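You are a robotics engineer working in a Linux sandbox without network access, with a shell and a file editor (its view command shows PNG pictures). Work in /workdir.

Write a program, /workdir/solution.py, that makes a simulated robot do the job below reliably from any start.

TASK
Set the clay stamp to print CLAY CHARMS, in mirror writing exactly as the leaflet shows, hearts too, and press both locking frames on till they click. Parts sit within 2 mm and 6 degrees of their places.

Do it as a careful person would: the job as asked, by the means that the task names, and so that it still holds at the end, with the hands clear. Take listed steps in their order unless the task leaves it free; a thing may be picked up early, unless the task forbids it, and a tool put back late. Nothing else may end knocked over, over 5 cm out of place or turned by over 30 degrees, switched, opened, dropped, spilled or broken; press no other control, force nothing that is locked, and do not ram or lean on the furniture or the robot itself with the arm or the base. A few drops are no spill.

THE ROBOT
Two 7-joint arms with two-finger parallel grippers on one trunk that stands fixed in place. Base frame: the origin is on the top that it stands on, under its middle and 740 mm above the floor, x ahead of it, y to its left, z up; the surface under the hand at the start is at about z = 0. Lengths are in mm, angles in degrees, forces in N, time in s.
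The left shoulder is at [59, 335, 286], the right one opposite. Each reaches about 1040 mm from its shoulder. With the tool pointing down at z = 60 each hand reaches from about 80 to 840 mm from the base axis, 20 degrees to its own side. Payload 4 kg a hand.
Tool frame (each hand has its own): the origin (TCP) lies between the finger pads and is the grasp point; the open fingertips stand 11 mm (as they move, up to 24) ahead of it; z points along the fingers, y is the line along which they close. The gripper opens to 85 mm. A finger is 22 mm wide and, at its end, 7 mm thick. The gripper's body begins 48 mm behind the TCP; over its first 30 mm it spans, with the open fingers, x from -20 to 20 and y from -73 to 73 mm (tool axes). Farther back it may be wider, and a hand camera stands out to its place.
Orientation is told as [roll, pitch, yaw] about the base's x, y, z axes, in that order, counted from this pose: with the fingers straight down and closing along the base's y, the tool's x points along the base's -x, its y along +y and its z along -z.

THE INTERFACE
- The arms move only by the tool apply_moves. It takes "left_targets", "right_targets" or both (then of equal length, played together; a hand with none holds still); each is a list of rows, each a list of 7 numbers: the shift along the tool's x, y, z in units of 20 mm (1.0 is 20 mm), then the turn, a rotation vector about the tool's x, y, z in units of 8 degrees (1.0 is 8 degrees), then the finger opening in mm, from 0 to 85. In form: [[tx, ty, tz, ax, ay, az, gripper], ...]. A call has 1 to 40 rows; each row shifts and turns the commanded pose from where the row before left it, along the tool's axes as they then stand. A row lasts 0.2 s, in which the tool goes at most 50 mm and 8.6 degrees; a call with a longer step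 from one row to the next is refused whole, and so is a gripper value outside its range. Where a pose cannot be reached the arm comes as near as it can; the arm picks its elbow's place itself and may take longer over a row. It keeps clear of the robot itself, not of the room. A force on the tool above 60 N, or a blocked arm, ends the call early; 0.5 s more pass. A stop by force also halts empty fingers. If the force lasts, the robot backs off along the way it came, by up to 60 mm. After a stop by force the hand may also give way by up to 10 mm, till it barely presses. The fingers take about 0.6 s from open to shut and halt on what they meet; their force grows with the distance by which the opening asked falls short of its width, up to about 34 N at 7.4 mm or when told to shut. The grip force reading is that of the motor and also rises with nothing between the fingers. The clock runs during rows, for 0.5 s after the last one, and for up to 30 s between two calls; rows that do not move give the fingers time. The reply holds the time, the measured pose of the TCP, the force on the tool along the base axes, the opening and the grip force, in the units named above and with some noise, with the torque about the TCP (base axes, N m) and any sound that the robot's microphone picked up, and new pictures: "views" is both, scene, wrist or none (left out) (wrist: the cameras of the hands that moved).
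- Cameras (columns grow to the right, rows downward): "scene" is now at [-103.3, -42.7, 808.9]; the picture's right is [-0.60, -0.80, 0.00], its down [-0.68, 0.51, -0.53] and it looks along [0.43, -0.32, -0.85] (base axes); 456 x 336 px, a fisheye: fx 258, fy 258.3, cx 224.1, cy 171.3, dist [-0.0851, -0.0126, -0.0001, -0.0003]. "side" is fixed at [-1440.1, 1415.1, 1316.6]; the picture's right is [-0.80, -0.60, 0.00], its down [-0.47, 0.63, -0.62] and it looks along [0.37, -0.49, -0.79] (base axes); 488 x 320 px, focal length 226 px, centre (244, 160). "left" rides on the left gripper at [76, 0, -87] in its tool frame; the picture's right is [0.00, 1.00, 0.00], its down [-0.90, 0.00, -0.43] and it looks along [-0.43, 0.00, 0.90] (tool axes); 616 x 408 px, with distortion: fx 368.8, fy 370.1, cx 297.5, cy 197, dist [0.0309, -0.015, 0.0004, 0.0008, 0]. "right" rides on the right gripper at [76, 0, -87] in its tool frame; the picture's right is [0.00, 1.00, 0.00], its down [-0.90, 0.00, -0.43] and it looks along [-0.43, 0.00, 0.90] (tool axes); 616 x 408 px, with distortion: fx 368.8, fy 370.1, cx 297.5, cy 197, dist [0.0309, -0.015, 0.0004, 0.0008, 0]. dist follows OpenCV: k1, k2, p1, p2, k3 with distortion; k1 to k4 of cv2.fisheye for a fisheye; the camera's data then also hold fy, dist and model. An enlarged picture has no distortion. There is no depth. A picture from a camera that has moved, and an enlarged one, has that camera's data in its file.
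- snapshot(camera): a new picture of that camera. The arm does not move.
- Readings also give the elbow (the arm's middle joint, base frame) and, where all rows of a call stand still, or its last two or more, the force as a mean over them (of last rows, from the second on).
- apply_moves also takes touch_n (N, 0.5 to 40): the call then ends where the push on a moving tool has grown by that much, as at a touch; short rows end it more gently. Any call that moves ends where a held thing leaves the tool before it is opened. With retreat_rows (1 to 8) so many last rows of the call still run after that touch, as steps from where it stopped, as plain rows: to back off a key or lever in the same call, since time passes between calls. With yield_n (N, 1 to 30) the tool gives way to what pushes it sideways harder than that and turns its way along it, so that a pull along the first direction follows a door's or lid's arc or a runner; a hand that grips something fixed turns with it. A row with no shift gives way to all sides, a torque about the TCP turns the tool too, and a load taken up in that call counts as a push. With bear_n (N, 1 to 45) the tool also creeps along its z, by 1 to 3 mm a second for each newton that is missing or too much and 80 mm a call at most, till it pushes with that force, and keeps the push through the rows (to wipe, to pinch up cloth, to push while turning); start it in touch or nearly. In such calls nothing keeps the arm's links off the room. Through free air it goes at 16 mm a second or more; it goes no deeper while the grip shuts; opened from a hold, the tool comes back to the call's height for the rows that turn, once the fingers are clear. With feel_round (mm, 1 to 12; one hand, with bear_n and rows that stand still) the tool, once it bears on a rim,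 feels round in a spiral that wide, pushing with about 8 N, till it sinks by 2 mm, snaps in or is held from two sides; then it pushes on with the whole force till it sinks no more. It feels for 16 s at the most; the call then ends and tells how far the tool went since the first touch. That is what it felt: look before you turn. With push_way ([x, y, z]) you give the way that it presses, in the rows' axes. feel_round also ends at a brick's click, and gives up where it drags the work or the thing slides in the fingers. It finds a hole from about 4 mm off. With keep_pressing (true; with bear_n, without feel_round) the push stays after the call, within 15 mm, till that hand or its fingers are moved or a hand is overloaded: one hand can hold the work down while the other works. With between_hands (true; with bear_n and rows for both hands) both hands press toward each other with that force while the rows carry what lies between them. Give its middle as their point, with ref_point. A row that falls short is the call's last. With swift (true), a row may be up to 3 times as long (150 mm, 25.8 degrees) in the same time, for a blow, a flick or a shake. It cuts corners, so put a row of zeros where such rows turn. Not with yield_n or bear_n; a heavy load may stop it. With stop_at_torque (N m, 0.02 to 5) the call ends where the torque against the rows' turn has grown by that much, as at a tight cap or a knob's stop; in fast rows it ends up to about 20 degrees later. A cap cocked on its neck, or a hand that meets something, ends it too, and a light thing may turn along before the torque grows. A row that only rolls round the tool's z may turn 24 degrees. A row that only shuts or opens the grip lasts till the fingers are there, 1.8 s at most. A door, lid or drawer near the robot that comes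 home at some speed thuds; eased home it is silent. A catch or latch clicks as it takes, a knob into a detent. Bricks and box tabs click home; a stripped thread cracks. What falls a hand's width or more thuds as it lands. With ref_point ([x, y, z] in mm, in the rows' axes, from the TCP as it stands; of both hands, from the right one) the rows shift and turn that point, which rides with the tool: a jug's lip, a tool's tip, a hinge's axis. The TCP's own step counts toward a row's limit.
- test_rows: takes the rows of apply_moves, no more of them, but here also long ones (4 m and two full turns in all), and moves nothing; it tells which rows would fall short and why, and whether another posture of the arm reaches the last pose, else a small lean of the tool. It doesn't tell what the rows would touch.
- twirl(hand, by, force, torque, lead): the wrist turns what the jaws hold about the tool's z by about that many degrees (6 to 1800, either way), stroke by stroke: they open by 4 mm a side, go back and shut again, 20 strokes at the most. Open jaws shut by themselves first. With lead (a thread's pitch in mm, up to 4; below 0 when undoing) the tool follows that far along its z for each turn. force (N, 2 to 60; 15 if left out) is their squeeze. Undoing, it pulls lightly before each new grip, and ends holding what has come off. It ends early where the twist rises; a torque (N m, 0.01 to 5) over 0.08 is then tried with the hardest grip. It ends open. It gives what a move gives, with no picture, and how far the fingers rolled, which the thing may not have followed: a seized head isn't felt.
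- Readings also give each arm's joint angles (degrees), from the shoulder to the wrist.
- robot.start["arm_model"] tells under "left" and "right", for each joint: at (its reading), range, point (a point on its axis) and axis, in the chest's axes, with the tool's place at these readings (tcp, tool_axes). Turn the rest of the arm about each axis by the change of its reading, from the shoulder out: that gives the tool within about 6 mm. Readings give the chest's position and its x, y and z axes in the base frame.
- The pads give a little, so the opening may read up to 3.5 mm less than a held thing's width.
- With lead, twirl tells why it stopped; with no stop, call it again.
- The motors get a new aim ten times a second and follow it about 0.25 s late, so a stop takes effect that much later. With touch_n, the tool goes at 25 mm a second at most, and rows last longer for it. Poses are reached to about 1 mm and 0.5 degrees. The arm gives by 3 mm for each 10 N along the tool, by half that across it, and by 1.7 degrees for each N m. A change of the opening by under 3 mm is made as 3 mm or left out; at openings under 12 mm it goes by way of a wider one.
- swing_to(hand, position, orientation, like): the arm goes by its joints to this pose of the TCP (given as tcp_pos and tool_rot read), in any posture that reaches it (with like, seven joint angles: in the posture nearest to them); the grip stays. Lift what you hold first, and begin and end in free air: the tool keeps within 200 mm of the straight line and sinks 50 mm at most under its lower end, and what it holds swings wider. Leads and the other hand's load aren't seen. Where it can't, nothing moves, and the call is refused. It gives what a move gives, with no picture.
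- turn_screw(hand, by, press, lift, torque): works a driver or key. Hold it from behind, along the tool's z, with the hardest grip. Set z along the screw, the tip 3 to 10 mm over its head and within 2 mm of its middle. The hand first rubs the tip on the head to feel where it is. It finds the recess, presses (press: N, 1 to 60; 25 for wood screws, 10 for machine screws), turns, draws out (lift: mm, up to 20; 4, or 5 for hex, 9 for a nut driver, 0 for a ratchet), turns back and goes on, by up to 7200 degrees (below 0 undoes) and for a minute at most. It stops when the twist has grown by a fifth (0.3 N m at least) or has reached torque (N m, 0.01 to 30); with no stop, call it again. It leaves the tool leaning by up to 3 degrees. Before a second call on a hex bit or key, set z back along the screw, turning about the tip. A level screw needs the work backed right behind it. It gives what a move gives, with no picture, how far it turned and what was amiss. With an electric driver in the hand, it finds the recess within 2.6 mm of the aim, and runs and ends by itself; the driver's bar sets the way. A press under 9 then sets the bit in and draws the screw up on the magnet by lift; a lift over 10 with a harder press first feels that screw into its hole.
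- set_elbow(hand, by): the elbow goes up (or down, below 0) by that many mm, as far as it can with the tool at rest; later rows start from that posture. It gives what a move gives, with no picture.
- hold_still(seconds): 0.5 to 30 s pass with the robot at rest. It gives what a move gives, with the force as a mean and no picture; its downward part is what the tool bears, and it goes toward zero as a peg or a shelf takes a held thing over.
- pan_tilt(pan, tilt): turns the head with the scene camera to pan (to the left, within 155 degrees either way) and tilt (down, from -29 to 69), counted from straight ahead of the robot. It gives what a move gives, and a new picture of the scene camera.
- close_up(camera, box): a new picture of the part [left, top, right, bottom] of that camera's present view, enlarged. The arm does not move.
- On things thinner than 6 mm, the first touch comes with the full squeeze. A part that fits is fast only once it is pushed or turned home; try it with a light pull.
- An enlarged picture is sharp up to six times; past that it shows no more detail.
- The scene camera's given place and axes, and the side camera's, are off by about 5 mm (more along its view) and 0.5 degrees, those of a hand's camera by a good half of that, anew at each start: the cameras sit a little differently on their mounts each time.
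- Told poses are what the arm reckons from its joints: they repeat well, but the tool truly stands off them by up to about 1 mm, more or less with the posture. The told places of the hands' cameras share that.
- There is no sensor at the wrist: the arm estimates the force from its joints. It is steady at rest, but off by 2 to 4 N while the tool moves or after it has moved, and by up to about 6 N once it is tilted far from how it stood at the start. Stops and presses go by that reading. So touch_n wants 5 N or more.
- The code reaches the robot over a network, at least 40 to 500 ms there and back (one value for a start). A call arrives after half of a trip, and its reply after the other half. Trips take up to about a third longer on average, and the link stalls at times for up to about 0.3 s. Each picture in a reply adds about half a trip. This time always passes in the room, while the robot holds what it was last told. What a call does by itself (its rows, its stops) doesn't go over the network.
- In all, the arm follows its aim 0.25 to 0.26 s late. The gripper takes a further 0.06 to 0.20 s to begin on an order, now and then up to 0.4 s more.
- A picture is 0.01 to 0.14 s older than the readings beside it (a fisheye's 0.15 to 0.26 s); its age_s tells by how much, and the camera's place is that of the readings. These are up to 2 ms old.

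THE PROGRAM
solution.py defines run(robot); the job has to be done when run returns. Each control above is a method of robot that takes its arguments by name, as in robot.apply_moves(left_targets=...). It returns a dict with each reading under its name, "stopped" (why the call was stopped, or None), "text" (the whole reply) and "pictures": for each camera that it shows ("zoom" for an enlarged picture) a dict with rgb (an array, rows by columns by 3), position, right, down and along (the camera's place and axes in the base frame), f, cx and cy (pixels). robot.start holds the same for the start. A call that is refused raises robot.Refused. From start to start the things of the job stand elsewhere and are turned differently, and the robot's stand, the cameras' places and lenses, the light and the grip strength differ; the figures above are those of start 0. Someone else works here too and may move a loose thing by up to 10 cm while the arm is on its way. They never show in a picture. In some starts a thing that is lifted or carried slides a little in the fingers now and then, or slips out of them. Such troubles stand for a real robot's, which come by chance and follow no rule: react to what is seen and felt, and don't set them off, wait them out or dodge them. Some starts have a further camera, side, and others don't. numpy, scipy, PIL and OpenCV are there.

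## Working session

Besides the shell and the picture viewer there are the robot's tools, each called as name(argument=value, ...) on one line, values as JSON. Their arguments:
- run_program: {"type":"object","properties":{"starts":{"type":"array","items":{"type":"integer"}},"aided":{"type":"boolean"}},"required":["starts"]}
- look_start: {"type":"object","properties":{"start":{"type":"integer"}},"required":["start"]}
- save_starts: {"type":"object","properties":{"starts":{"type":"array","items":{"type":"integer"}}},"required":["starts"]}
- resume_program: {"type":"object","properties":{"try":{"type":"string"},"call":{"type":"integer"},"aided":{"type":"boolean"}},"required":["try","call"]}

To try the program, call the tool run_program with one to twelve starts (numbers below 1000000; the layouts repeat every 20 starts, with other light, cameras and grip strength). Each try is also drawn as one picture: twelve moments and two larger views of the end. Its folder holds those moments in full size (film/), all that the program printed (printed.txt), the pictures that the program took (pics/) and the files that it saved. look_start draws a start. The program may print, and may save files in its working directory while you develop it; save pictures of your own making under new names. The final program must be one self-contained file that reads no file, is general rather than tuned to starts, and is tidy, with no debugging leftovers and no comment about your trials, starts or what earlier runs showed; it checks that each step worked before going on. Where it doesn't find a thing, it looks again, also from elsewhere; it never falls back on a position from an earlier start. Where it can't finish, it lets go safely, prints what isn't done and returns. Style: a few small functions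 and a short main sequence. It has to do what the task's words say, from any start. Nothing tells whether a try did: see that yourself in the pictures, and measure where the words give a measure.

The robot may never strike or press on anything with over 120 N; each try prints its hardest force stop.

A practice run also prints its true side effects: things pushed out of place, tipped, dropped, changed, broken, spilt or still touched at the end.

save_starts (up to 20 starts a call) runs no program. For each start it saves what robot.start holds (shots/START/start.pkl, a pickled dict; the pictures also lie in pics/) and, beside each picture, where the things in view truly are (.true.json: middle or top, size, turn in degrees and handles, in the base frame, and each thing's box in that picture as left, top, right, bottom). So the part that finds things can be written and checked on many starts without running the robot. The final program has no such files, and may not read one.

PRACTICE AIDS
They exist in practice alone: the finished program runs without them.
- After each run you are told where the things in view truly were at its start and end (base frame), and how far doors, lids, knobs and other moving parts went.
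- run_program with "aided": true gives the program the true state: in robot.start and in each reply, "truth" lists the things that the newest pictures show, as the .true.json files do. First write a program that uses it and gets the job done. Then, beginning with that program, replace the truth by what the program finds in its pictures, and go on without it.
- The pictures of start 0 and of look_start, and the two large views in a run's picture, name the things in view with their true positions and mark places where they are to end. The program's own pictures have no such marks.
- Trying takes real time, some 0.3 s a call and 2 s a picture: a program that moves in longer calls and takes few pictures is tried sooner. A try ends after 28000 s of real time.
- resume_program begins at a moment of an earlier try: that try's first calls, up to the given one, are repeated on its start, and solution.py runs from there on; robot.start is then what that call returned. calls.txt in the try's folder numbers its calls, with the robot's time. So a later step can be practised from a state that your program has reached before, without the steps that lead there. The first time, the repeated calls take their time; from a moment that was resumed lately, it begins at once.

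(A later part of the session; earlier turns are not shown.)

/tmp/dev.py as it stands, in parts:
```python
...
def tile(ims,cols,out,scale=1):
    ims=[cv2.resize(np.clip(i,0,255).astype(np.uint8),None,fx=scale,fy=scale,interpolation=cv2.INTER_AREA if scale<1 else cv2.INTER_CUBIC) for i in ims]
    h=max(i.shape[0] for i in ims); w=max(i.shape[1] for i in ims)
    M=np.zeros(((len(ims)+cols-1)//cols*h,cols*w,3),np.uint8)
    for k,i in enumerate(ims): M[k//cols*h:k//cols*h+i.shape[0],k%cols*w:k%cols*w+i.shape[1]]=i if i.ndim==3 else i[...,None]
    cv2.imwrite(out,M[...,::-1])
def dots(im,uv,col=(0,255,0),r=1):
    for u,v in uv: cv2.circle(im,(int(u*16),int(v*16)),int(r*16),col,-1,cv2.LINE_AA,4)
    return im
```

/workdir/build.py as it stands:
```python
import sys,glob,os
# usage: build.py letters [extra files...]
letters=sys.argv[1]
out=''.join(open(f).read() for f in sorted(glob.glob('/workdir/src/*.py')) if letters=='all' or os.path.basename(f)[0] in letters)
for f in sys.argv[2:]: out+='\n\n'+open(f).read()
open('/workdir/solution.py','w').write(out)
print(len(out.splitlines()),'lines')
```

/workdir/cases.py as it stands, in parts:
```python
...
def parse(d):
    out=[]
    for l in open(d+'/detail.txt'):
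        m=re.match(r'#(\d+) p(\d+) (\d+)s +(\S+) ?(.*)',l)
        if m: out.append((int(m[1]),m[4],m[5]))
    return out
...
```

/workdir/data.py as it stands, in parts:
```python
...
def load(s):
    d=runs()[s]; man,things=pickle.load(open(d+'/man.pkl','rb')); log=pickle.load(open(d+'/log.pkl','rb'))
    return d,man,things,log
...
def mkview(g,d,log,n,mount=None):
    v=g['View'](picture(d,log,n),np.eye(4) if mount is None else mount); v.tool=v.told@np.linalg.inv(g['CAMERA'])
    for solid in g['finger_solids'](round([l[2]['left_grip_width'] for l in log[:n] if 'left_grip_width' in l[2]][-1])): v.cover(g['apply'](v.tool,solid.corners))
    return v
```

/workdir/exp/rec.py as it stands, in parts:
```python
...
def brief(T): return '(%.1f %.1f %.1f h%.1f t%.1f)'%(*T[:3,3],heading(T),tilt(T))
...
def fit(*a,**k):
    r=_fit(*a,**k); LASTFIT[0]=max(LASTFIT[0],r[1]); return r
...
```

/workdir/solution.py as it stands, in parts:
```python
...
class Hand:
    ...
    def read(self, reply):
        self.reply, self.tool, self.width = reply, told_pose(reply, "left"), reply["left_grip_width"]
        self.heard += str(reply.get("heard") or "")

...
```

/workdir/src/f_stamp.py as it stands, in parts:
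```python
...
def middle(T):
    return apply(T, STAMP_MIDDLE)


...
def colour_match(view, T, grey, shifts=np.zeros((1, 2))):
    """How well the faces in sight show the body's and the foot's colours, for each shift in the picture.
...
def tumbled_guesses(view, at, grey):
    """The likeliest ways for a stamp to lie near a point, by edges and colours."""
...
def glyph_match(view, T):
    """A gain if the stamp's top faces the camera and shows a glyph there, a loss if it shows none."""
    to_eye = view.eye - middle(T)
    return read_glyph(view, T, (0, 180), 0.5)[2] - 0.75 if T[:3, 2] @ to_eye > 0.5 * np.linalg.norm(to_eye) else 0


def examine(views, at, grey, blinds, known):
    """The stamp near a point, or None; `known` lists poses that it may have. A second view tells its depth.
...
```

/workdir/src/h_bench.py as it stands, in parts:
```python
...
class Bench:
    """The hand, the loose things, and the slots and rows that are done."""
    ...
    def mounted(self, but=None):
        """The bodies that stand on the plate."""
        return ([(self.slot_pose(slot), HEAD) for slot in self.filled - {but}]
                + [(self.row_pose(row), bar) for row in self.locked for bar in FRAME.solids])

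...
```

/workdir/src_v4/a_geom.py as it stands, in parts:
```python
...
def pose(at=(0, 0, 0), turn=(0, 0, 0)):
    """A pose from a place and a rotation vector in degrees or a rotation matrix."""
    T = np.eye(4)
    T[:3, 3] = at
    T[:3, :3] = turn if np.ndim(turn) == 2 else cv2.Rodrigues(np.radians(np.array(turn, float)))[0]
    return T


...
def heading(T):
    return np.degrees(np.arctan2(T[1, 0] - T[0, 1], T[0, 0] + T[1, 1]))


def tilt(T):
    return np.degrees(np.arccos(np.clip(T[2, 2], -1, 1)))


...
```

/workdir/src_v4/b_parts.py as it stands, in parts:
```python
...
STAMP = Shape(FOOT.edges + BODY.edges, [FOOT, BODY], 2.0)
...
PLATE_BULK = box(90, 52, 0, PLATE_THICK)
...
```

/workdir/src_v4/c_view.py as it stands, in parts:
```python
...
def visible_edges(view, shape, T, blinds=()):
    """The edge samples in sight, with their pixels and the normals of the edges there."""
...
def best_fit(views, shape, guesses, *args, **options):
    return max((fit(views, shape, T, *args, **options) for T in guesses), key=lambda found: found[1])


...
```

```bash
cd /workdir && cat > t64.py <<'E'
from t59 import *
import functools
cases=pickle.load(open('t60.pkl','rb'))
neg=[k for k,c in enumerate(cases) if len(c['idx'])==1 and 'None q' in c['was']]
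chosen=sorted([k for k in range(len(cases)) if k not in neg]+[k for k in neg if not cases[k]['clipped']][::6])
@functools.lru_cache(2)
def getlog(d): return pickle.load(open(d+'/log.pkl','rb'))
def views_of(c): return [mkview(globals(),c['d'],getlog(c['d']),i,c['mount']) for i in c['idx']]
def bench_of(c):
    b=Bench.__new__(Bench); b.filled=c['filled']; b.locked=set(); b.plate=c['plate']; b.board=c['board']; b.grey=c['grey']; return b
if __name__=='__main__':
    a=int(sys.argv[1]); out={}; t0=time.time()
    for k in chosen[a::2]:
        c=cases[k]; t1=time.time(); st=bench_of(c).examine(views_of(c),c['at'])
        out[k]=(st and (st.pose,st.glyph),time.time()-t1)
    pickle.dump(out,open('t64_%d.pkl'%a,'wb')); print(len(out),time.time()-t0)
E
export OMP_NUM_THREADS=1; (python t64.py 0 & python t64.py 1; wait)
```

```text
Still running in the background as job /tmp/bash_jobs.1000/df0463dcb444 (pid 8991).
```

```bash
cd /workdir; ps aux | grep t64 | head; ls -la t64_*; python - <<'E'
import pickle
cases=pickle.load(open('t60.pkl','rb'))
neg=[k for k,c in enumerate(cases) if len(c['idx'])==1 and 'None q' in c['was']]
print(len(neg), len(cases)-len(neg), len([k for k in neg if not cases[k]['clipped']]))
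E
```

```text
agent     9215  0.0  0.0   4320  2680 ?        S    02:57   0:00 grep t64
957 215 614ls: cannot access 't64_*': No such file or directory
```

```bash
cd /workdir && cat /tmp/bash_jobs.1000/df0463dcb444/std*; cat > t65.py <<'E'
from t64 import *
import re
R={}
for a in (0,1): R.update(pickle.load(open('t64_%d.pkl'%a,'rb')))
print('time',np.percentile([t for _,t in R.values()],[10,50,90,100]))
for k,(st,t) in sorted(R.items()):
    c=cases[k]; m=re.search(r'\((-?[\d.]+) (-?[\d.]+) (-?[\d.]+) h(-?[\d.]+) t([\d.]+)',c['was'])
    old=m and np.array(m.groups(),float)
    new=st and np.r_[st[0][:3,3],heading(st[0]),tilt(st[0])]
    if (old is None)!=(new is None) or (old is not None and (np.linalg.norm(old[:3]-new[:3])>2 or abs(old[4]-new[4])>8)):
        print(k,c['d'][5:],c['n'],'|',c['was'],'|',st and (st[1],new.round(0)),'C' if c['clipped'] else '')
E
python t65.py
```

```text
[(0, 232), (30, 1), (45, 1), (90, 4), (101, 5)]
159 1756.9115545749664
[(0, 232), (30, 1), (45, 1), (90, 4), (101, 5)]
159 1772.4226441383362
[(0, 232), (30, 1), (45, 1), (90, 4), (101, 5)]
time [ 7.63 11.57 13.45 16.44]
444 022_start68 194 | 1 None q0.39 | (None, array([464., -57.,  42., -71.,  70.])) 
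484 022_start68 412 | 1 None q0.40 | (None, array([464., -57.,  42., -71.,  70.])) 
613 022_start75 404 | 1 (None, '(816.5 -183.6 11.8 h5.1 t66.1)') q0.57 | None 
645 022_start75 684 | 1 (None, '(677.2 -178.8 9.6 h-6.5 t50.5)') q0.62 | None C
684 023_start81 717 | 1 (None, '(967.5 390.6 23.4 h31.5 t116.8)') q0.55 | None C
709 023_start83 276 | 1 (None, '(958.1 392.8 21.7 h37.6 t111.4)') q0.55 | None C
726 023_start83 632 | 1 (None, '(956.4 392.5 21.7 h37.6 t111.2)') q0.56 | None C
753 023_start85 325 | 1 (None, '(272.4 -15.8 20.6 h-16.4 t82.7)') q0.84 | (None, array([273., -17.,  19.,  -8.,  90.])) 
834 023_start90 75 | 1 (None, '(864.5 400.3 14.1 h-147.2 t73.2)') q0.56 | None C
846 023_start90 276 | 1 (None, '(866.0 400.8 14.2 h-147.3 t73.4)') q0.56 | None C
849 023_start90 481 | 2 (None, '(346.7 -116.2 25.3 h35.3 t121.1)') q0.72 | (None, array([ 350., -118.,   24.,   38.,  102.])) 
858 023_start90 606 | 1 (None, '(962.2 393.5 21.8 h38.7 t111.8)') q0.55 | None C
871 023_start92 209 | 1 (None, '(301.5 8.5 19.1 h140.5 t89.0)') q0.86 | (None, array([301.,   9.,  21., 141.,  94.])) 
899 023_start92 395 | 1 (None, '(949.4 -215.0 26.0 h-145.6 t129.1)') q0.69 | None C
960 023_start97 74 | 1 (None, '(864.0 400.1 14.1 h-147.4 t73.2)') q0.56 | None C
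973 023_start97 258 | 1 (None, '(864.7 400.0 14.2 h-147.2 t73.2)') q0.55 | None C
984 023_start97 506 | 2 (None, '(304.0 -193.6 14.3 h22.8 t101.4)') q0.92 | (None, array([ 304., -193.,   16.,   24.,  107.])) 
1008 026_start92 36 | 1 (None, '(593.8 -87.0 22.9 h-122.8 t94.8)') q0.72 | (None, array([ 595.,  -87.,   24., -124.,  104.])) 
1078 029_start112 297 | 2 (None, '(373.4 -77.1 14.1 h-69.2 t95.6)') q0.72 | (None, array([373., -78.,  19.,  24.,  89.])) 
1085 029_start112 325 | 2 None q0.74 | (None, array([372., -81.,  20.,  25.,  91.])) 
1125 029_start119 132 | 2 (None, '(320.3 137.2 14.6 h-169.1 t101.7)') q0.86 | (None, array([ 322.,  137.,   17., -172.,  108.])) 
1145 029_start138 415 | 1 (None, '(960.6 391.7 21.7 h37.8 t111.5)') q0.56 | None C
1159 029_start157 119 | 1 (None, '(962.2 393.5 23.3 h32.6 t116.5)') q0.55 | None C
1165 029_start157 183 | 1 (None, '(471.1 -63.5 54.3 h19.6 t171.9)') q0.55 | (None, array([474., -63.,  53.,  17., 135.])) 
1166 029_start157 191 | 2 None q0.49 | (None, array([471., -62.,  42.,  18., 135.])) 
1167 029_start157 205 | 1 (None, '(474.9 -61.4 53.3 h49.3 t132.3)') q0.65 | (None, array([ 472.,  -62.,   55., -126.,  170.])) 
```

```bash
cd /workdir && cat > t66.py <<'E'
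from t64 import *
ims=[]
for k in eval(sys.argv[1]):
    c=cases[k]; vs=views_of(c); v=vs[0]; b=bench_of(c); blinds=[(b.plate,PLATE_BULK),*b.mounted()]
    gs=tumbled_guesses(v,c['at'],b.grey)
    res=[fit([v],STAMP,T,(3,2.5,2,1.5,1,0.7,0.5),(9,9,9,15,15,15),blinds) for T in gs]
    sc=[q+glyph_match(vs[-1],T)+0.5*colour_match(v,T,b.grey)[0] for T,q in res]
    print(k,c['was'])
    for i in np.argsort(sc)[::-1][:5]:
        T,q=res[i]; line='   #%d %s q%.2f col%.2f sc%.2f'%(i,brief(T),q,colour_match(v,T,b.grey)[0],sc[i])
        if len(vs)>1:
            T2,q2=best_fit(vs,STAMP,[pose((middle(T) - v.eye) * k) @ T for k in np.linspace(-0.15, 0.15, 21)],(1.5,1.2,1.2),(9,9,9,15,15,15),blinds); line+=' => %s q%.2f'%(brief(T2),q2)
        print(line)
    T=res[np.argmax(sc)][0]
    ims.append(dots(v.rgb.astype(np.uint8).copy(),visible_edges(v,STAMP,T)[1],r=2))
tile(ims,4,'o.png',0.6)
E
OMP_NUM_THREADS=1 python t66.py "[984,1125,1008,871]"
```

```text
[(0, 232), (30, 1), (45, 1), (90, 4), (101, 5)]
984 2 (None, '(304.0 -193.6 14.3 h22.8 t101.4)') q0.92
   #5 (309.9 -205.5 12.8 tilt105) q0.92 col0.94 sc1.39 => (309.3 -205.6 13.1 tilt107) q0.91
   #0 (309.6 -206.2 12.1 tilt101) q0.88 col0.94 sc1.35 => (309.4 -206.1 11.4 tilt101) q0.92
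   #4 (309.3 -205.9 12.6 tilt104) q0.86 col0.94 sc1.33 => (309.4 -206.1 11.4 tilt101) q0.92
   #20 (310.3 -205.5 14.0 tilt106) q0.68 col0.85 sc1.11 => (310.2 -205.3 13.4 tilt107) q0.64
   #1 (309.4 -207.3 11.8 tilt96) q0.62 col0.94 sc1.09 => (309.4 -206.2 11.5 tilt101) q0.92
1125 2 (None, '(320.3 137.2 14.6 h-169.1 t101.7)') q0.86
   #1 (318.2 151.6 13.0 tilt102) q0.76 col0.62 sc1.07 => (319.3 149.5 11.7 tilt108) q0.86
   #5 (317.8 152.4 13.8 tilt101) q0.74 col0.62 sc1.05 => (318.0 151.5 12.9 tilt102) q0.86
   #2 (318.2 150.4 15.4 tilt121) q0.66 col0.64 sc0.98 => (318.5 148.1 13.4 tilt123) q0.77
   #0 (318.8 150.5 15.4 tilt121) q0.58 col0.64 sc0.90 => (320.2 146.0 10.0 tilt118) q0.76
   #54 (317.4 154.5 12.8 tilt48) q0.63 col0.49 sc0.88 => (317.4 154.6 13.0 tilt48) q0.66
1008 1 (None, '(593.8 -87.0 22.9 h-122.8 t94.8)') q0.72
   #35 (583.7 -78.7 24.9 tilt104) q0.95 col0.88 sc1.39
   #3 (583.8 -78.7 23.0 tilt102) q0.93 col0.88 sc1.37
   #7 (583.7 -78.6 24.5 tilt103) q0.91 col0.88 sc1.35
   #0 (583.8 -78.7 23.2 tilt102) q0.88 col0.88 sc1.32
   #2 (580.1 -76.0 24.1 tilt52) q0.49 col0.95 sc0.96
871 1 (None, '(301.5 8.5 19.1 h140.5 t89.0)') q0.86
   #0 (311.6 -0.1 20.7 tilt94) q0.86 col0.92 sc1.32
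   #6 (311.8 -0.6 20.9 tilt92) q0.75 col0.92 sc1.21
   #4 (312.9 -1.1 23.5 tilt85) q0.68 col0.92 sc1.14
   #9 (312.7 -1.4 23.3 tilt85) q0.67 col0.92 sc1.13
   #1 (311.5 -0.3 20.8 tilt94) q0.60 col0.92 sc1.06
```

```bash
cd /workdir && cat src/d_hand.py src/g_plan.py
```

```text
# ---------------------------------------------------------------- the working (left) hand

DOWN = pose(turn=(0, 180, 0))
CAMERA = pose((76, 0, -87), (0, -25.5, 0)) @ pose(turn=(0, 0, 90))
SHOULDER, UPPER_ARM, FOREARM, WRIST = np.array([59.0, 335.0, 286.0]), 421.0, 314.5, 309.5
NEAREST, FARTHEST = 268.0, 724.0
CLEAR_Z = 58.0


class Trouble(Exception):
    """A step did not go as planned."""


def tip(opening):
    """How far the fingertips stand ahead of the TCP."""
    return 11.4 + 54.3 * (np.sqrt(1 - ((opening / 2 - 5) / 57.15) ** 2) - 0.755)


@functools.lru_cache(None)
def finger_solids(opening):
    z, y, solids = tip(opening), opening / 2, []
    for s in (-1, 1):
        solids += [box(11, 3.5, z - 38, z, 0, s * (y + 3.5)),
                   Solid(rectangle(7, 2, z - 11, 0, s * (y + 8)), rectangle(8, 6, z - 18, 0, s * (y + 10)),
                         rectangle(8, 9, z - 40, 0, s * (y + 11))),
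                   Solid(rectangle(19, 7, z - 41, 0, s * (y + 8)), rectangle(20, 12, -68, 0, s * 15)),
                   Solid(rectangle(8, 7, z - 40, 0, s * (y + 27)), rectangle(8, 12, z - 80, 0, s * (y * 0.4 + 46)))]
    return solids


@functools.lru_cache(None)
def hand_points(opening):
    """Points on the fingers, their linkage, the gripper's body, the wrist and the camera."""
    body = [box(20, 58 + 0.18 * opening, -80, -48), box(40, 60, -150, -78), box(47, 47, -350, -150),
            Solid(rectangle(26, 26, -72, 76), rectangle(45, 26, -130, 60))]
    return np.concatenate([s.skin(5) for s in finger_solids(opening)] + [s.skin(14) for s in body])


def backed(T, mm=45):
    return T @ pose((0, 0, -mm))


def leaflet_height(xy, corner):
    """A generous bound on the height of the leaflet, which leans away from its near corner."""
    return np.where(xy[..., 0] > corner[0] - 10, np.clip(1.5 * (corner[1] + 8 - xy[..., 1]), 0, 290), 0)


def posture(T):
    """The arm's joint angles for a tool pose, with the elbow up."""
    wrist = apply(T, (0, 0, -WRIST)) - SHOULDER
    d = np.clip(np.linalg.norm(wrist), 120, UPPER_ARM + FOREARM - 1)
    azimuth, rise = np.arctan2(wrist[1], wrist[0]), np.arctan2(wrist[2], np.hypot(*wrist[:2]))
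    q2 = np.pi / 2 - rise - np.arccos((UPPER_ARM ** 2 + d ** 2 - FOREARM ** 2) / (2 * UPPER_ARM * d))
    q4 = np.arccos((d ** 2 - UPPER_ARM ** 2 - FOREARM ** 2) / (2 * UPPER_ARM * FOREARM))
    forearm = pose(turn=(0, 0, np.degrees(azimuth))) @ pose(turn=(0, np.degrees(q2 + q4), 0))
    R = forearm[:3, :3].T @ T[:3, :3]
    q5, q6, q7 = np.arctan2(R[1, 2], R[0, 2]), np.arccos(np.clip(R[2, 2], -1, 1)), np.arctan2(-R[2, 1], R[2, 0])
    return np.degrees([-azimuth, q2, 0, q4, q5, q6, q7])


def reachable(T):
    """Whether the arm holds this pose with room in every joint."""
    if not NEAREST <= np.linalg.norm(apply(T, (0, 0, -WRIST)) - SHOULDER) <= FARTHEST:
        return False
    q = posture(T)
    return abs(q[4]) < 110 and 16 < q[5] < 108 and abs(q[6]) < 160


def pulled_in(T):
    """The pose, shifted level with the table till the wrist is within the arm's range."""
    wrist = apply(T, (0, 0, -WRIST)) - SHOULDER
    radius = np.hypot(*wrist[:2])
    low, high = (np.sqrt(max(r ** 2 - wrist[2] ** 2, 1)) for r in (NEAREST, FARTHEST))
    return pose((*(wrist[:2] * (np.clip(radius, low, high) / radius - 1)), 0)) @ T


def off_mast(T):
    """The pose, shifted away from the head's mast till the hand can spin freely."""
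    return pose((*(T[:2, 3] * max(0, 140 / np.hypot(*T[:2, 3]) - 1)), 0)) @ T


def tool_pose(at, spin, lean=(0, 0, 0)):
    return pose(at, lean) @ pose(turn=(0, 0, spin)) @ DOWN


def line(start, goal, step=40.0):
    """Poses along the straight way, each a row apart."""
    d = twist(start, goal)
    n = int(max(1, np.ceil(np.linalg.norm(d[:3]) / step), np.ceil(np.linalg.norm(d[3:]) / 8)))
    return [start @ pose(d[:3] * i / n, d[3:] * i / n) for i in range(1, n + 1)]


def told_pose(reply, side):
    turn = Rotation.from_euler("xyz", reply[side + "_tool_rot"], degrees=True).as_matrix()
    return pose(reply[side + "_tcp_pos"], turn) @ DOWN


def tool_at(start, side, joints):
    """The tool's pose at these joint angles."""
    model = start["arm_model"][side]
    T = pose(start["chest position"], np.array(start["chest axes"]).T)
    for now, then, point, axis in zip(joints, model["at"], model["point"], model["axis"]):
        T = T @ pose(point, np.multiply(axis, now - then)) @ pose(np.negative(point))
    return T @ pose(model["tcp"], np.array(model["tool_axes"]).T)


Load = collections.namedtuple("Load", "shape grasp width home")


class Hand:
    """Moves the left hand, keeps its readings and takes its pictures."""

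    def __init__(self, robot):
        self.robot, self.mount, self.opening, self.load = robot, np.eye(4), 85, None
        self.clear_z, self.leaflet, self.heard, self.misses = CLEAR_Z, (np.inf, 0), "", []
        self.read(robot.start)
        self.aim, self.trust = self.tool, 1

    def read(self, reply):
        self.reply, self.tool, self.width = reply, told_pose(reply, "left"), reply["left_grip_width"]
        self.heard += str(reply.get("heard") or "")

    def follow(self, path, still=0, **options):
        """Plays the poses as rows. Returns whether the last one was reached."""
        rows = []
        for T in path + [path[-1] if path else self.aim] * still:
            rows.append([*(twist(self.aim, T) / (20, 20, 20, 8, 8, 8)).tolist(), float(self.opening)])
            self.aim = T
        self.read(self.robot.apply_moves(left_targets=rows, views="none", **options))
        if self.reply["stopped"] or "short by" in self.reply["text"] or "bear_n" in options:
            self.aim, self.trust = self.tool, 1
            return False
        return True

    def glide(self, path):
        """Moves through free air, where the readings also tell what the arm is really aiming at."""
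        for part in np.array_split(path, len(path) // 12 + 1):
            self.mind_elbow()
            if not self.follow(list(part), still=1):
                raise Trouble(self.reply["stopped"] or "a pose was out of reach")
        self.trust = min(self.trust + 1, 8)
        drift = twist(self.aim, self.tool)
        drift /= self.trust if np.abs(drift).max() < 2 else 1.3
        self.aim = self.aim @ pose(drift[:3], drift[3:])

    def mind_elbow(self):
        """Keeps the elbow up, wherever the hand has room for that."""
        if abs(self.reply["left_joint angles"][2]) > 28 and gap(self.lifted(self.aim), self.aim) < 3:
            self.read(self.robot.set_elbow(hand="left", by=300))

    def feel(self, goal, force):
        """Goes straight to the goal, slowly, and stops at a touch. Returns whether it got there."""
        return self.follow(line(self.aim, goal, max(4, gap(self.aim, goal) / 36)), touch_n=force)

    def press(self, force, **options):
        """Pushes straight down."""
        self.follow([], still=5, bear_n=force, push_way=(-self.aim[2, :3]).tolist(), **options)

    def grip(self, opening):
        """Sets the fingers and waits till they are there."""
        self.opening = opening
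        self.follow([], still=2)

    def holds(self):
        return bool(self.load) and self.width > 0.6 * self.load.width

    def lifted(self, T):
        """The pose, raised till the hand and its load pass over everything on the table."""
        points = apply(T, hand_points(max(self.opening, 20)))
        if self.load:
            points = np.concatenate([points, apply(T @ np.linalg.inv(self.load.grasp), self.load.shape.points)])
        floor = np.maximum(self.clear_z, leaflet_height(points, self.leaflet) + 10)
        return raised(T, max(0, (floor - points[:, 2]).max()))

    def rise(self):
        high = pulled_in(self.lifted(self.aim))
        if gap(self.aim, high) > 1:
            self.glide(line(self.aim, high, 20))

    def travel(self, goal, opening=None):
        """Up, across and down to the goal. A long way across turns every joint evenly."""
        self.rise()
        self.opening = self.opening if opening is None else opening
        path, end = [self.aim], pulled_in(self.lifted(goal))
        if gap(self.aim, end) > 70 or angle(self.aim, end) > 10:
            first, last = np.array(self.reply["left_joint angles"]), posture(end)
            for joints in np.linspace(first, last, int(np.abs(last - first).max() / 6) + 2)[1:-1]:
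                T = tool_at(self.robot.start, "left", joints)
                path += line(path[-1], pulled_in(self.lifted(off_mast(T))), 48)
        self.glide(path[1:] + line(path[-1], end, 25) + line(end, goal, 20))

    def hover(self, goal, opening=None):
        """Travels as near to the goal as the arm's range and the things below allow."""
        self.travel(pulled_in(self.lifted(goal)), opening)

    def look(self, at=None, half=None):
        """A picture from the hand: all of its view, or `half` mm around a point."""
        left, top, right, bottom = 0, 0, 616, 408
        if at is not None:
            own = self.robot.start["pictures"]["left"]
            c = apply(np.linalg.inv(self.tool @ CAMERA @ self.mount), at)
            depth = max(c[2], 50)
            h = np.clip(half * own["f"] / depth, 35, 204)
            u = np.clip(own["cx"] + own["f"] * c[0] / depth, 1.5 * h, right - 1.5 * h)
            v = np.clip(own["cy"] + own["f"] * c[1] / depth, h, bottom - h)
            left, top, right, bottom = (int(round(x)) for x in (u - 1.5 * h, v - h, u + 1.5 * h, v + h))
        picture = self.robot.close_up(camera="left", box=[left, top, right, bottom])["pictures"]["zoom"]
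        view = View(picture, self.mount)
        view.tool = view.told @ np.linalg.inv(CAMERA)
        for solid in finger_solids(round(self.width)):
            view.cover(apply(view.tool, solid.corners))
        return view


def park_right_arm(robot):
    """Raises the right hand high above the work, turning the elbow no farther outward."""
    reply, here = robot.start, told_pose(robot.start, "right")
    if here[1, 3] < -240:
        path = [here] + line(here, pose((0, -220 - here[1, 3], 30)) @ here, 25)
        rows = [[*(twist(a, b) / (20, 20, 20, 8, 8, 8)).tolist(), 85.0] for a, b in zip(path, path[1:])]
        reply = robot.apply_moves(right_targets=rows, views="none")
    joints = [0.0, 8.0, -12.0, 35.0, 0.0, 50.0, reply["right_joint angles"][6]]
    T = tool_at(robot.start, "right", joints)
    angles = Rotation.from_matrix((T @ DOWN)[:3, :3]).as_euler("xyz", degrees=True)
    robot.swing_to(hand="right", position=T[:3, 3].tolist(), orientation=angles.tolist(), like=joints)


# ---------------------------------------------------------------- choosing grasps

Grasp = collections.namedtuple("Grasp", "pose width cost")
Plan = collections.namedtuple("Plan", "cost grasp opening target")

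CROWDING = {8: 0.0, 5: 0.1, 3: 0.4, 2: 1.0, 1: 2.5}

# Holds on a frame: the y and z of the fingertips, the roll of the tool, the width between the pads,
# and how far from the frame's middle they may lie.
ACROSS, BY_AN_END = ((0, 3.4, 0, 32, 50),), ((0, 3.4, 0, 32, 85),)
BY_A_BAR = tuple((side * y, z, side * roll, width, 55) for side in (-1, 1)
                 for y, z, roll, width in ((13.2, 3.4, 0, 6), (12.6, 6.3, -15, 6), (10, 5, -90, 10)))


class Terrain:
    """The height of everything on the table, a cell to the millimetre, grown by the margins of CROWDING."""

    def __init__(self, bodies, leaflet, misses):
        self.misses = misses
        self.xy = np.mgrid[AREA_LOW[0]:AREA_HIGH[0], AREA_LOW[1]:AREA_HIGH[1]].transpose(1, 2, 0)
        height = np.zeros(self.xy.shape[:2], np.float32)
        for corners in sorted((apply(T, solid.corners) for T, solid in bodies), key=lambda c: c[:, 2].max()):
            outline = cv2.convexHull(((corners[:, :2] - AREA_LOW)[:, ::-1] * 16).round().astype(np.int32))
            cv2.fillConvexPoly(height, outline, corners[:, 2].max(), shift=4)
        for (x, y), radius, top in (((0, 0), 55, 90), ((0, 0), 22, 900), ((40, 335), 90, 300), ((40, -335), 90, 300)):
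            cv2.circle(height, (int(y - AREA_LOW[1]), int(x - AREA_LOW[0])), radius, top, -1)
        height[:, 0] = 900
        self.height = np.maximum(height, leaflet_height(self.xy, leaflet)).astype(np.float32)
        self.grown = {m: cv2.dilate(self.height, cv2.getStructuringElement(cv2.MORPH_ELLIPSE, (2 * m - 1,) * 2))
                      for m in CROWDING}

    def over(self, points, margin, room):
        """Whether all points lie by `room` above what is within `margin` of them."""
        i, j = np.clip((points[:, :2] - AREA_LOW).round().astype(int), 0, np.subtract(self.height.shape, 1)).T
        return (points[:, 2] > self.grown[margin][i, j] + room).all()

    def crowding(self, T, opening):
        """What it costs to hold the hand there: more where it is tight or has missed, infinite where it can't be."""
        points = apply(T, hand_points(opening))
        if points[:, 2].min() < TABLE_Z + 2.5:
            return np.inf
        cost = next((c for margin, c in CROWDING.items() if self.over(points, margin, 2.5)), np.inf)
        if cost == np.inf or not reachable(T) or not reachable(backed(T)):
            return np.inf
        return cost + 1.4 * sum(gap(T, miss) < 15 and angle(T, miss) < 25 for miss in self.misses)

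    def free_spots(self, near):
        """Roomy, flat places on the way between the given poses: three that the hand reaches well, one far out."""
        floor = np.minimum(self.height, BOARD_Z + 1).round()
        flat = (floor <= BOARD_Z) & (cv2.morphologyEx(floor, cv2.MORPH_GRADIENT, np.ones((3, 3))) == 0)
        room = cv2.distanceTransform(flat.astype(np.uint8), cv2.DIST_L2, 5)[::5, ::5]
        xy, spots = self.xy[::5, ::5], []
        score = np.minimum(room, 55) - 0.03 * sum(np.linalg.norm(xy - T[:2, 3], axis=2) for T in near)
        score[np.abs(xy[..., 1]) > 200] = -np.inf
        for radius, leeway in ((530, 100), (530, 100), (530, 100), (740, 40)):
            ring = np.abs(np.linalg.norm(xy - SHOULDER[:2], axis=2) - radius) < leeway
            i, j = np.unravel_index(np.where(ring, score, -np.inf).argmax(), score.shape)
            spots.append(np.r_[xy[i, j], floor[5 * i, 5 * j]])
            score[np.linalg.norm(xy - xy[i, j], axis=2) < 100] = -np.inf
        return spots

    def stages(self, spots, corners, rests, cost=0):
        """The (cost, pose) ways to rest a part on the spots, best not leaning along the arm."""
        found = []
        for (k, spot), spin, rest in itertools.product(enumerate(spots), range(0, 360, 30), rests):
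            T = pose(spot, (0, 0, spin)) @ pose(turn=rest) @ pose(-corners.mean(0))
            T = raised(T, spot[2] - apply(T, corners)[:, 2].min())
            found.append((cost + 0.2 * k + 0.005 * abs(T[:2, 2] @ (T[:2, 3] - SHOULDER[:2])), T))
        return found


@functools.lru_cache(None)
def stamp_grasps(most_lean, least_area):
    """Tool poses in a stamp's axes at which the pads lie on two sides of its body and miss its foot."""
    side, grasps = np.mgrid[-9.5:10, 0:1, 0.5:25].reshape(3, -1).T, []
    for lean, depth, slide in itertools.product(range(-most_lean, most_lean + 1, 10), (-3, 0, 3, 6), range(-8, 9, 2)):
        G = pose((0, 0, 19)) @ DOWN @ pose(turn=(0, lean, 0)) @ pose((slide, 0, depth - tip(19)))
        x, _, z = apply(np.linalg.inv(G), side).T
        touched = side[(np.abs(x) < 11) & (z < tip(19)), 2]
        area = (touched > 10).sum()
        cost = max(0, 1 - area / 220) * 1.5 + 0.01 * abs(slide)
        for spin, width, extra in ((0, 19, 0), (90, 20, 0.05), (180, 19, 0), (270, 20, 0.05)):
            if area >= least_area and (spin % 180 == 90 or touched.min() > 12):
                grasps.append(Grasp(pose(turn=(0, 0, spin)) @ G, width, cost + extra))
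    return grasps


@functools.lru_cache(None)
def stamp_pinches():
    """Tool poses in a stamp's axes that take it by any two opposite faces or edges, from any side."""
    skin, grasps = np.concatenate([FOOT.skin(1.5), HEAD.skin(1.5)]), []
    for way in set(itertools.product((-20, 0, 20), (-22, 0, 22), (-26, 0, 26))) - {(0, 0, 0)}:
        across = pose(STAMP_MIDDLE, Rotation.align_vectors([way], [(0, 1, 0)])[0].as_matrix())
        for roll, slide, depth in itertools.product(range(0, 360, 15), range(-9, 10, 3), (-5, -2, 1, 5)):
            G = across @ pose(turn=(0, roll, 0)) @ pose((slide, 0, depth))
            points = apply(np.linalg.inv(G), skin)
            points = points[(np.abs(points[:, 0]) < 11) & (points[:, 2] < 0)]
            sides = [points[s * points[:, 1] > (s * points[:, 1]).max() - 0.7] for s in (-1, 1)]
            span, touch = sides[1].mean(0) - sides[0].mean(0), min(map(len, sides))
            if touch >= 5 and np.hypot(span[0], span[2]) < 0.25 * span[1]:
                width = round(np.ptp(points[:, 1]))
                G = backed(G @ pose((0, sides[0][:, 1].mean() + span[1] / 2, 0)), tip(width))
                grasps.append(Grasp(G, width, 20 / touch + 0.03 * abs(slide)))
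    return grasps


@functools.lru_cache(None)
def frame_grasps(holds):
    """Tool poses in a frame's axes for these holds, best a little toward the camera's end."""
    grasps = []
    for (y, z, roll, width, far), spin, lean in itertools.product(holds, (0, 180), range(-24, 25, 8)):
        for slide in range(-far, far + 1, 10):
            G = pose((slide, y, z), (roll, 0, 0)) @ pose((0, 0, 11 * abs(np.sin(np.radians(lean))))) @ DOWN
            G = pose(turn=(0, 0, spin)) @ backed(G @ pose(turn=(0, lean, 0)), tip(width))
            grasps.append(Grasp(G, width, abs(slide + 10) / 40 + abs(lean) / 16 + bool(roll)))
    return grasps


def best_plan(terrain, tool, thing, grasps, targets, worst):
    """The cheapest way to take a thing and set it on one of the (cost, pose) targets, or None."""
    def effort(T, before):
        lean = tilt(T @ DOWN)
        return (lean / 50) ** 2 + angle(T, before) / 600 if lean < 66 else np.inf

    best = Plan(np.inf, None, None, None)
    for cost, grasp in sorted(((g.cost + effort(thing @ g.pose, tool), g) for g in grasps), key=lambda c: c[0]):
        if cost >= best.cost:
            break
        pick = thing @ grasp.pose
        crowding, opening = min((terrain.crowding(pick, grasp.width + more) + extra, grasp.width + more)
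                                for more, extra in ((12, 0), (7, 0.3)))
        if crowding > worst:
            continue
        ranked = [(cost + crowding + extra + effort(T @ grasp.pose, pick), T) for extra, T in targets]
        for total, target in sorted(ranked, key=lambda c: c[0]):
            if total >= best.cost:
                break
            crowding = terrain.crowding(target @ grasp.pose, grasp.width)
            if crowding <= worst:
                crowding = max(crowding, terrain.crowding(target @ grasp.pose, grasp.width + 8))
            if crowding <= worst and total + crowding < best.cost:
                best = Plan(total + crowding, grasp, opening, target)
    return best if best.grasp else None


def first_plan(terrain, tool, thing, options):
    """The plan for the first of the (targets, grasps) options that has one, a roomy one before a tight one."""
    for worst, (targets, grasps) in itertools.product((1.3, 3), options):
        plan = best_plan(terrain, tool, thing, grasps, targets, worst) if targets else None
        if plan:
            return plan, targets is options[0][0]
    raise Trouble("a part can't be reached")
```

```bash
cd /workdir && python build.py all exp/rec.py && awk 'length>120' src/*.py; python -c "import ast;ast.parse(open('solution.py').read())"
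```

```text
1528 lines
```

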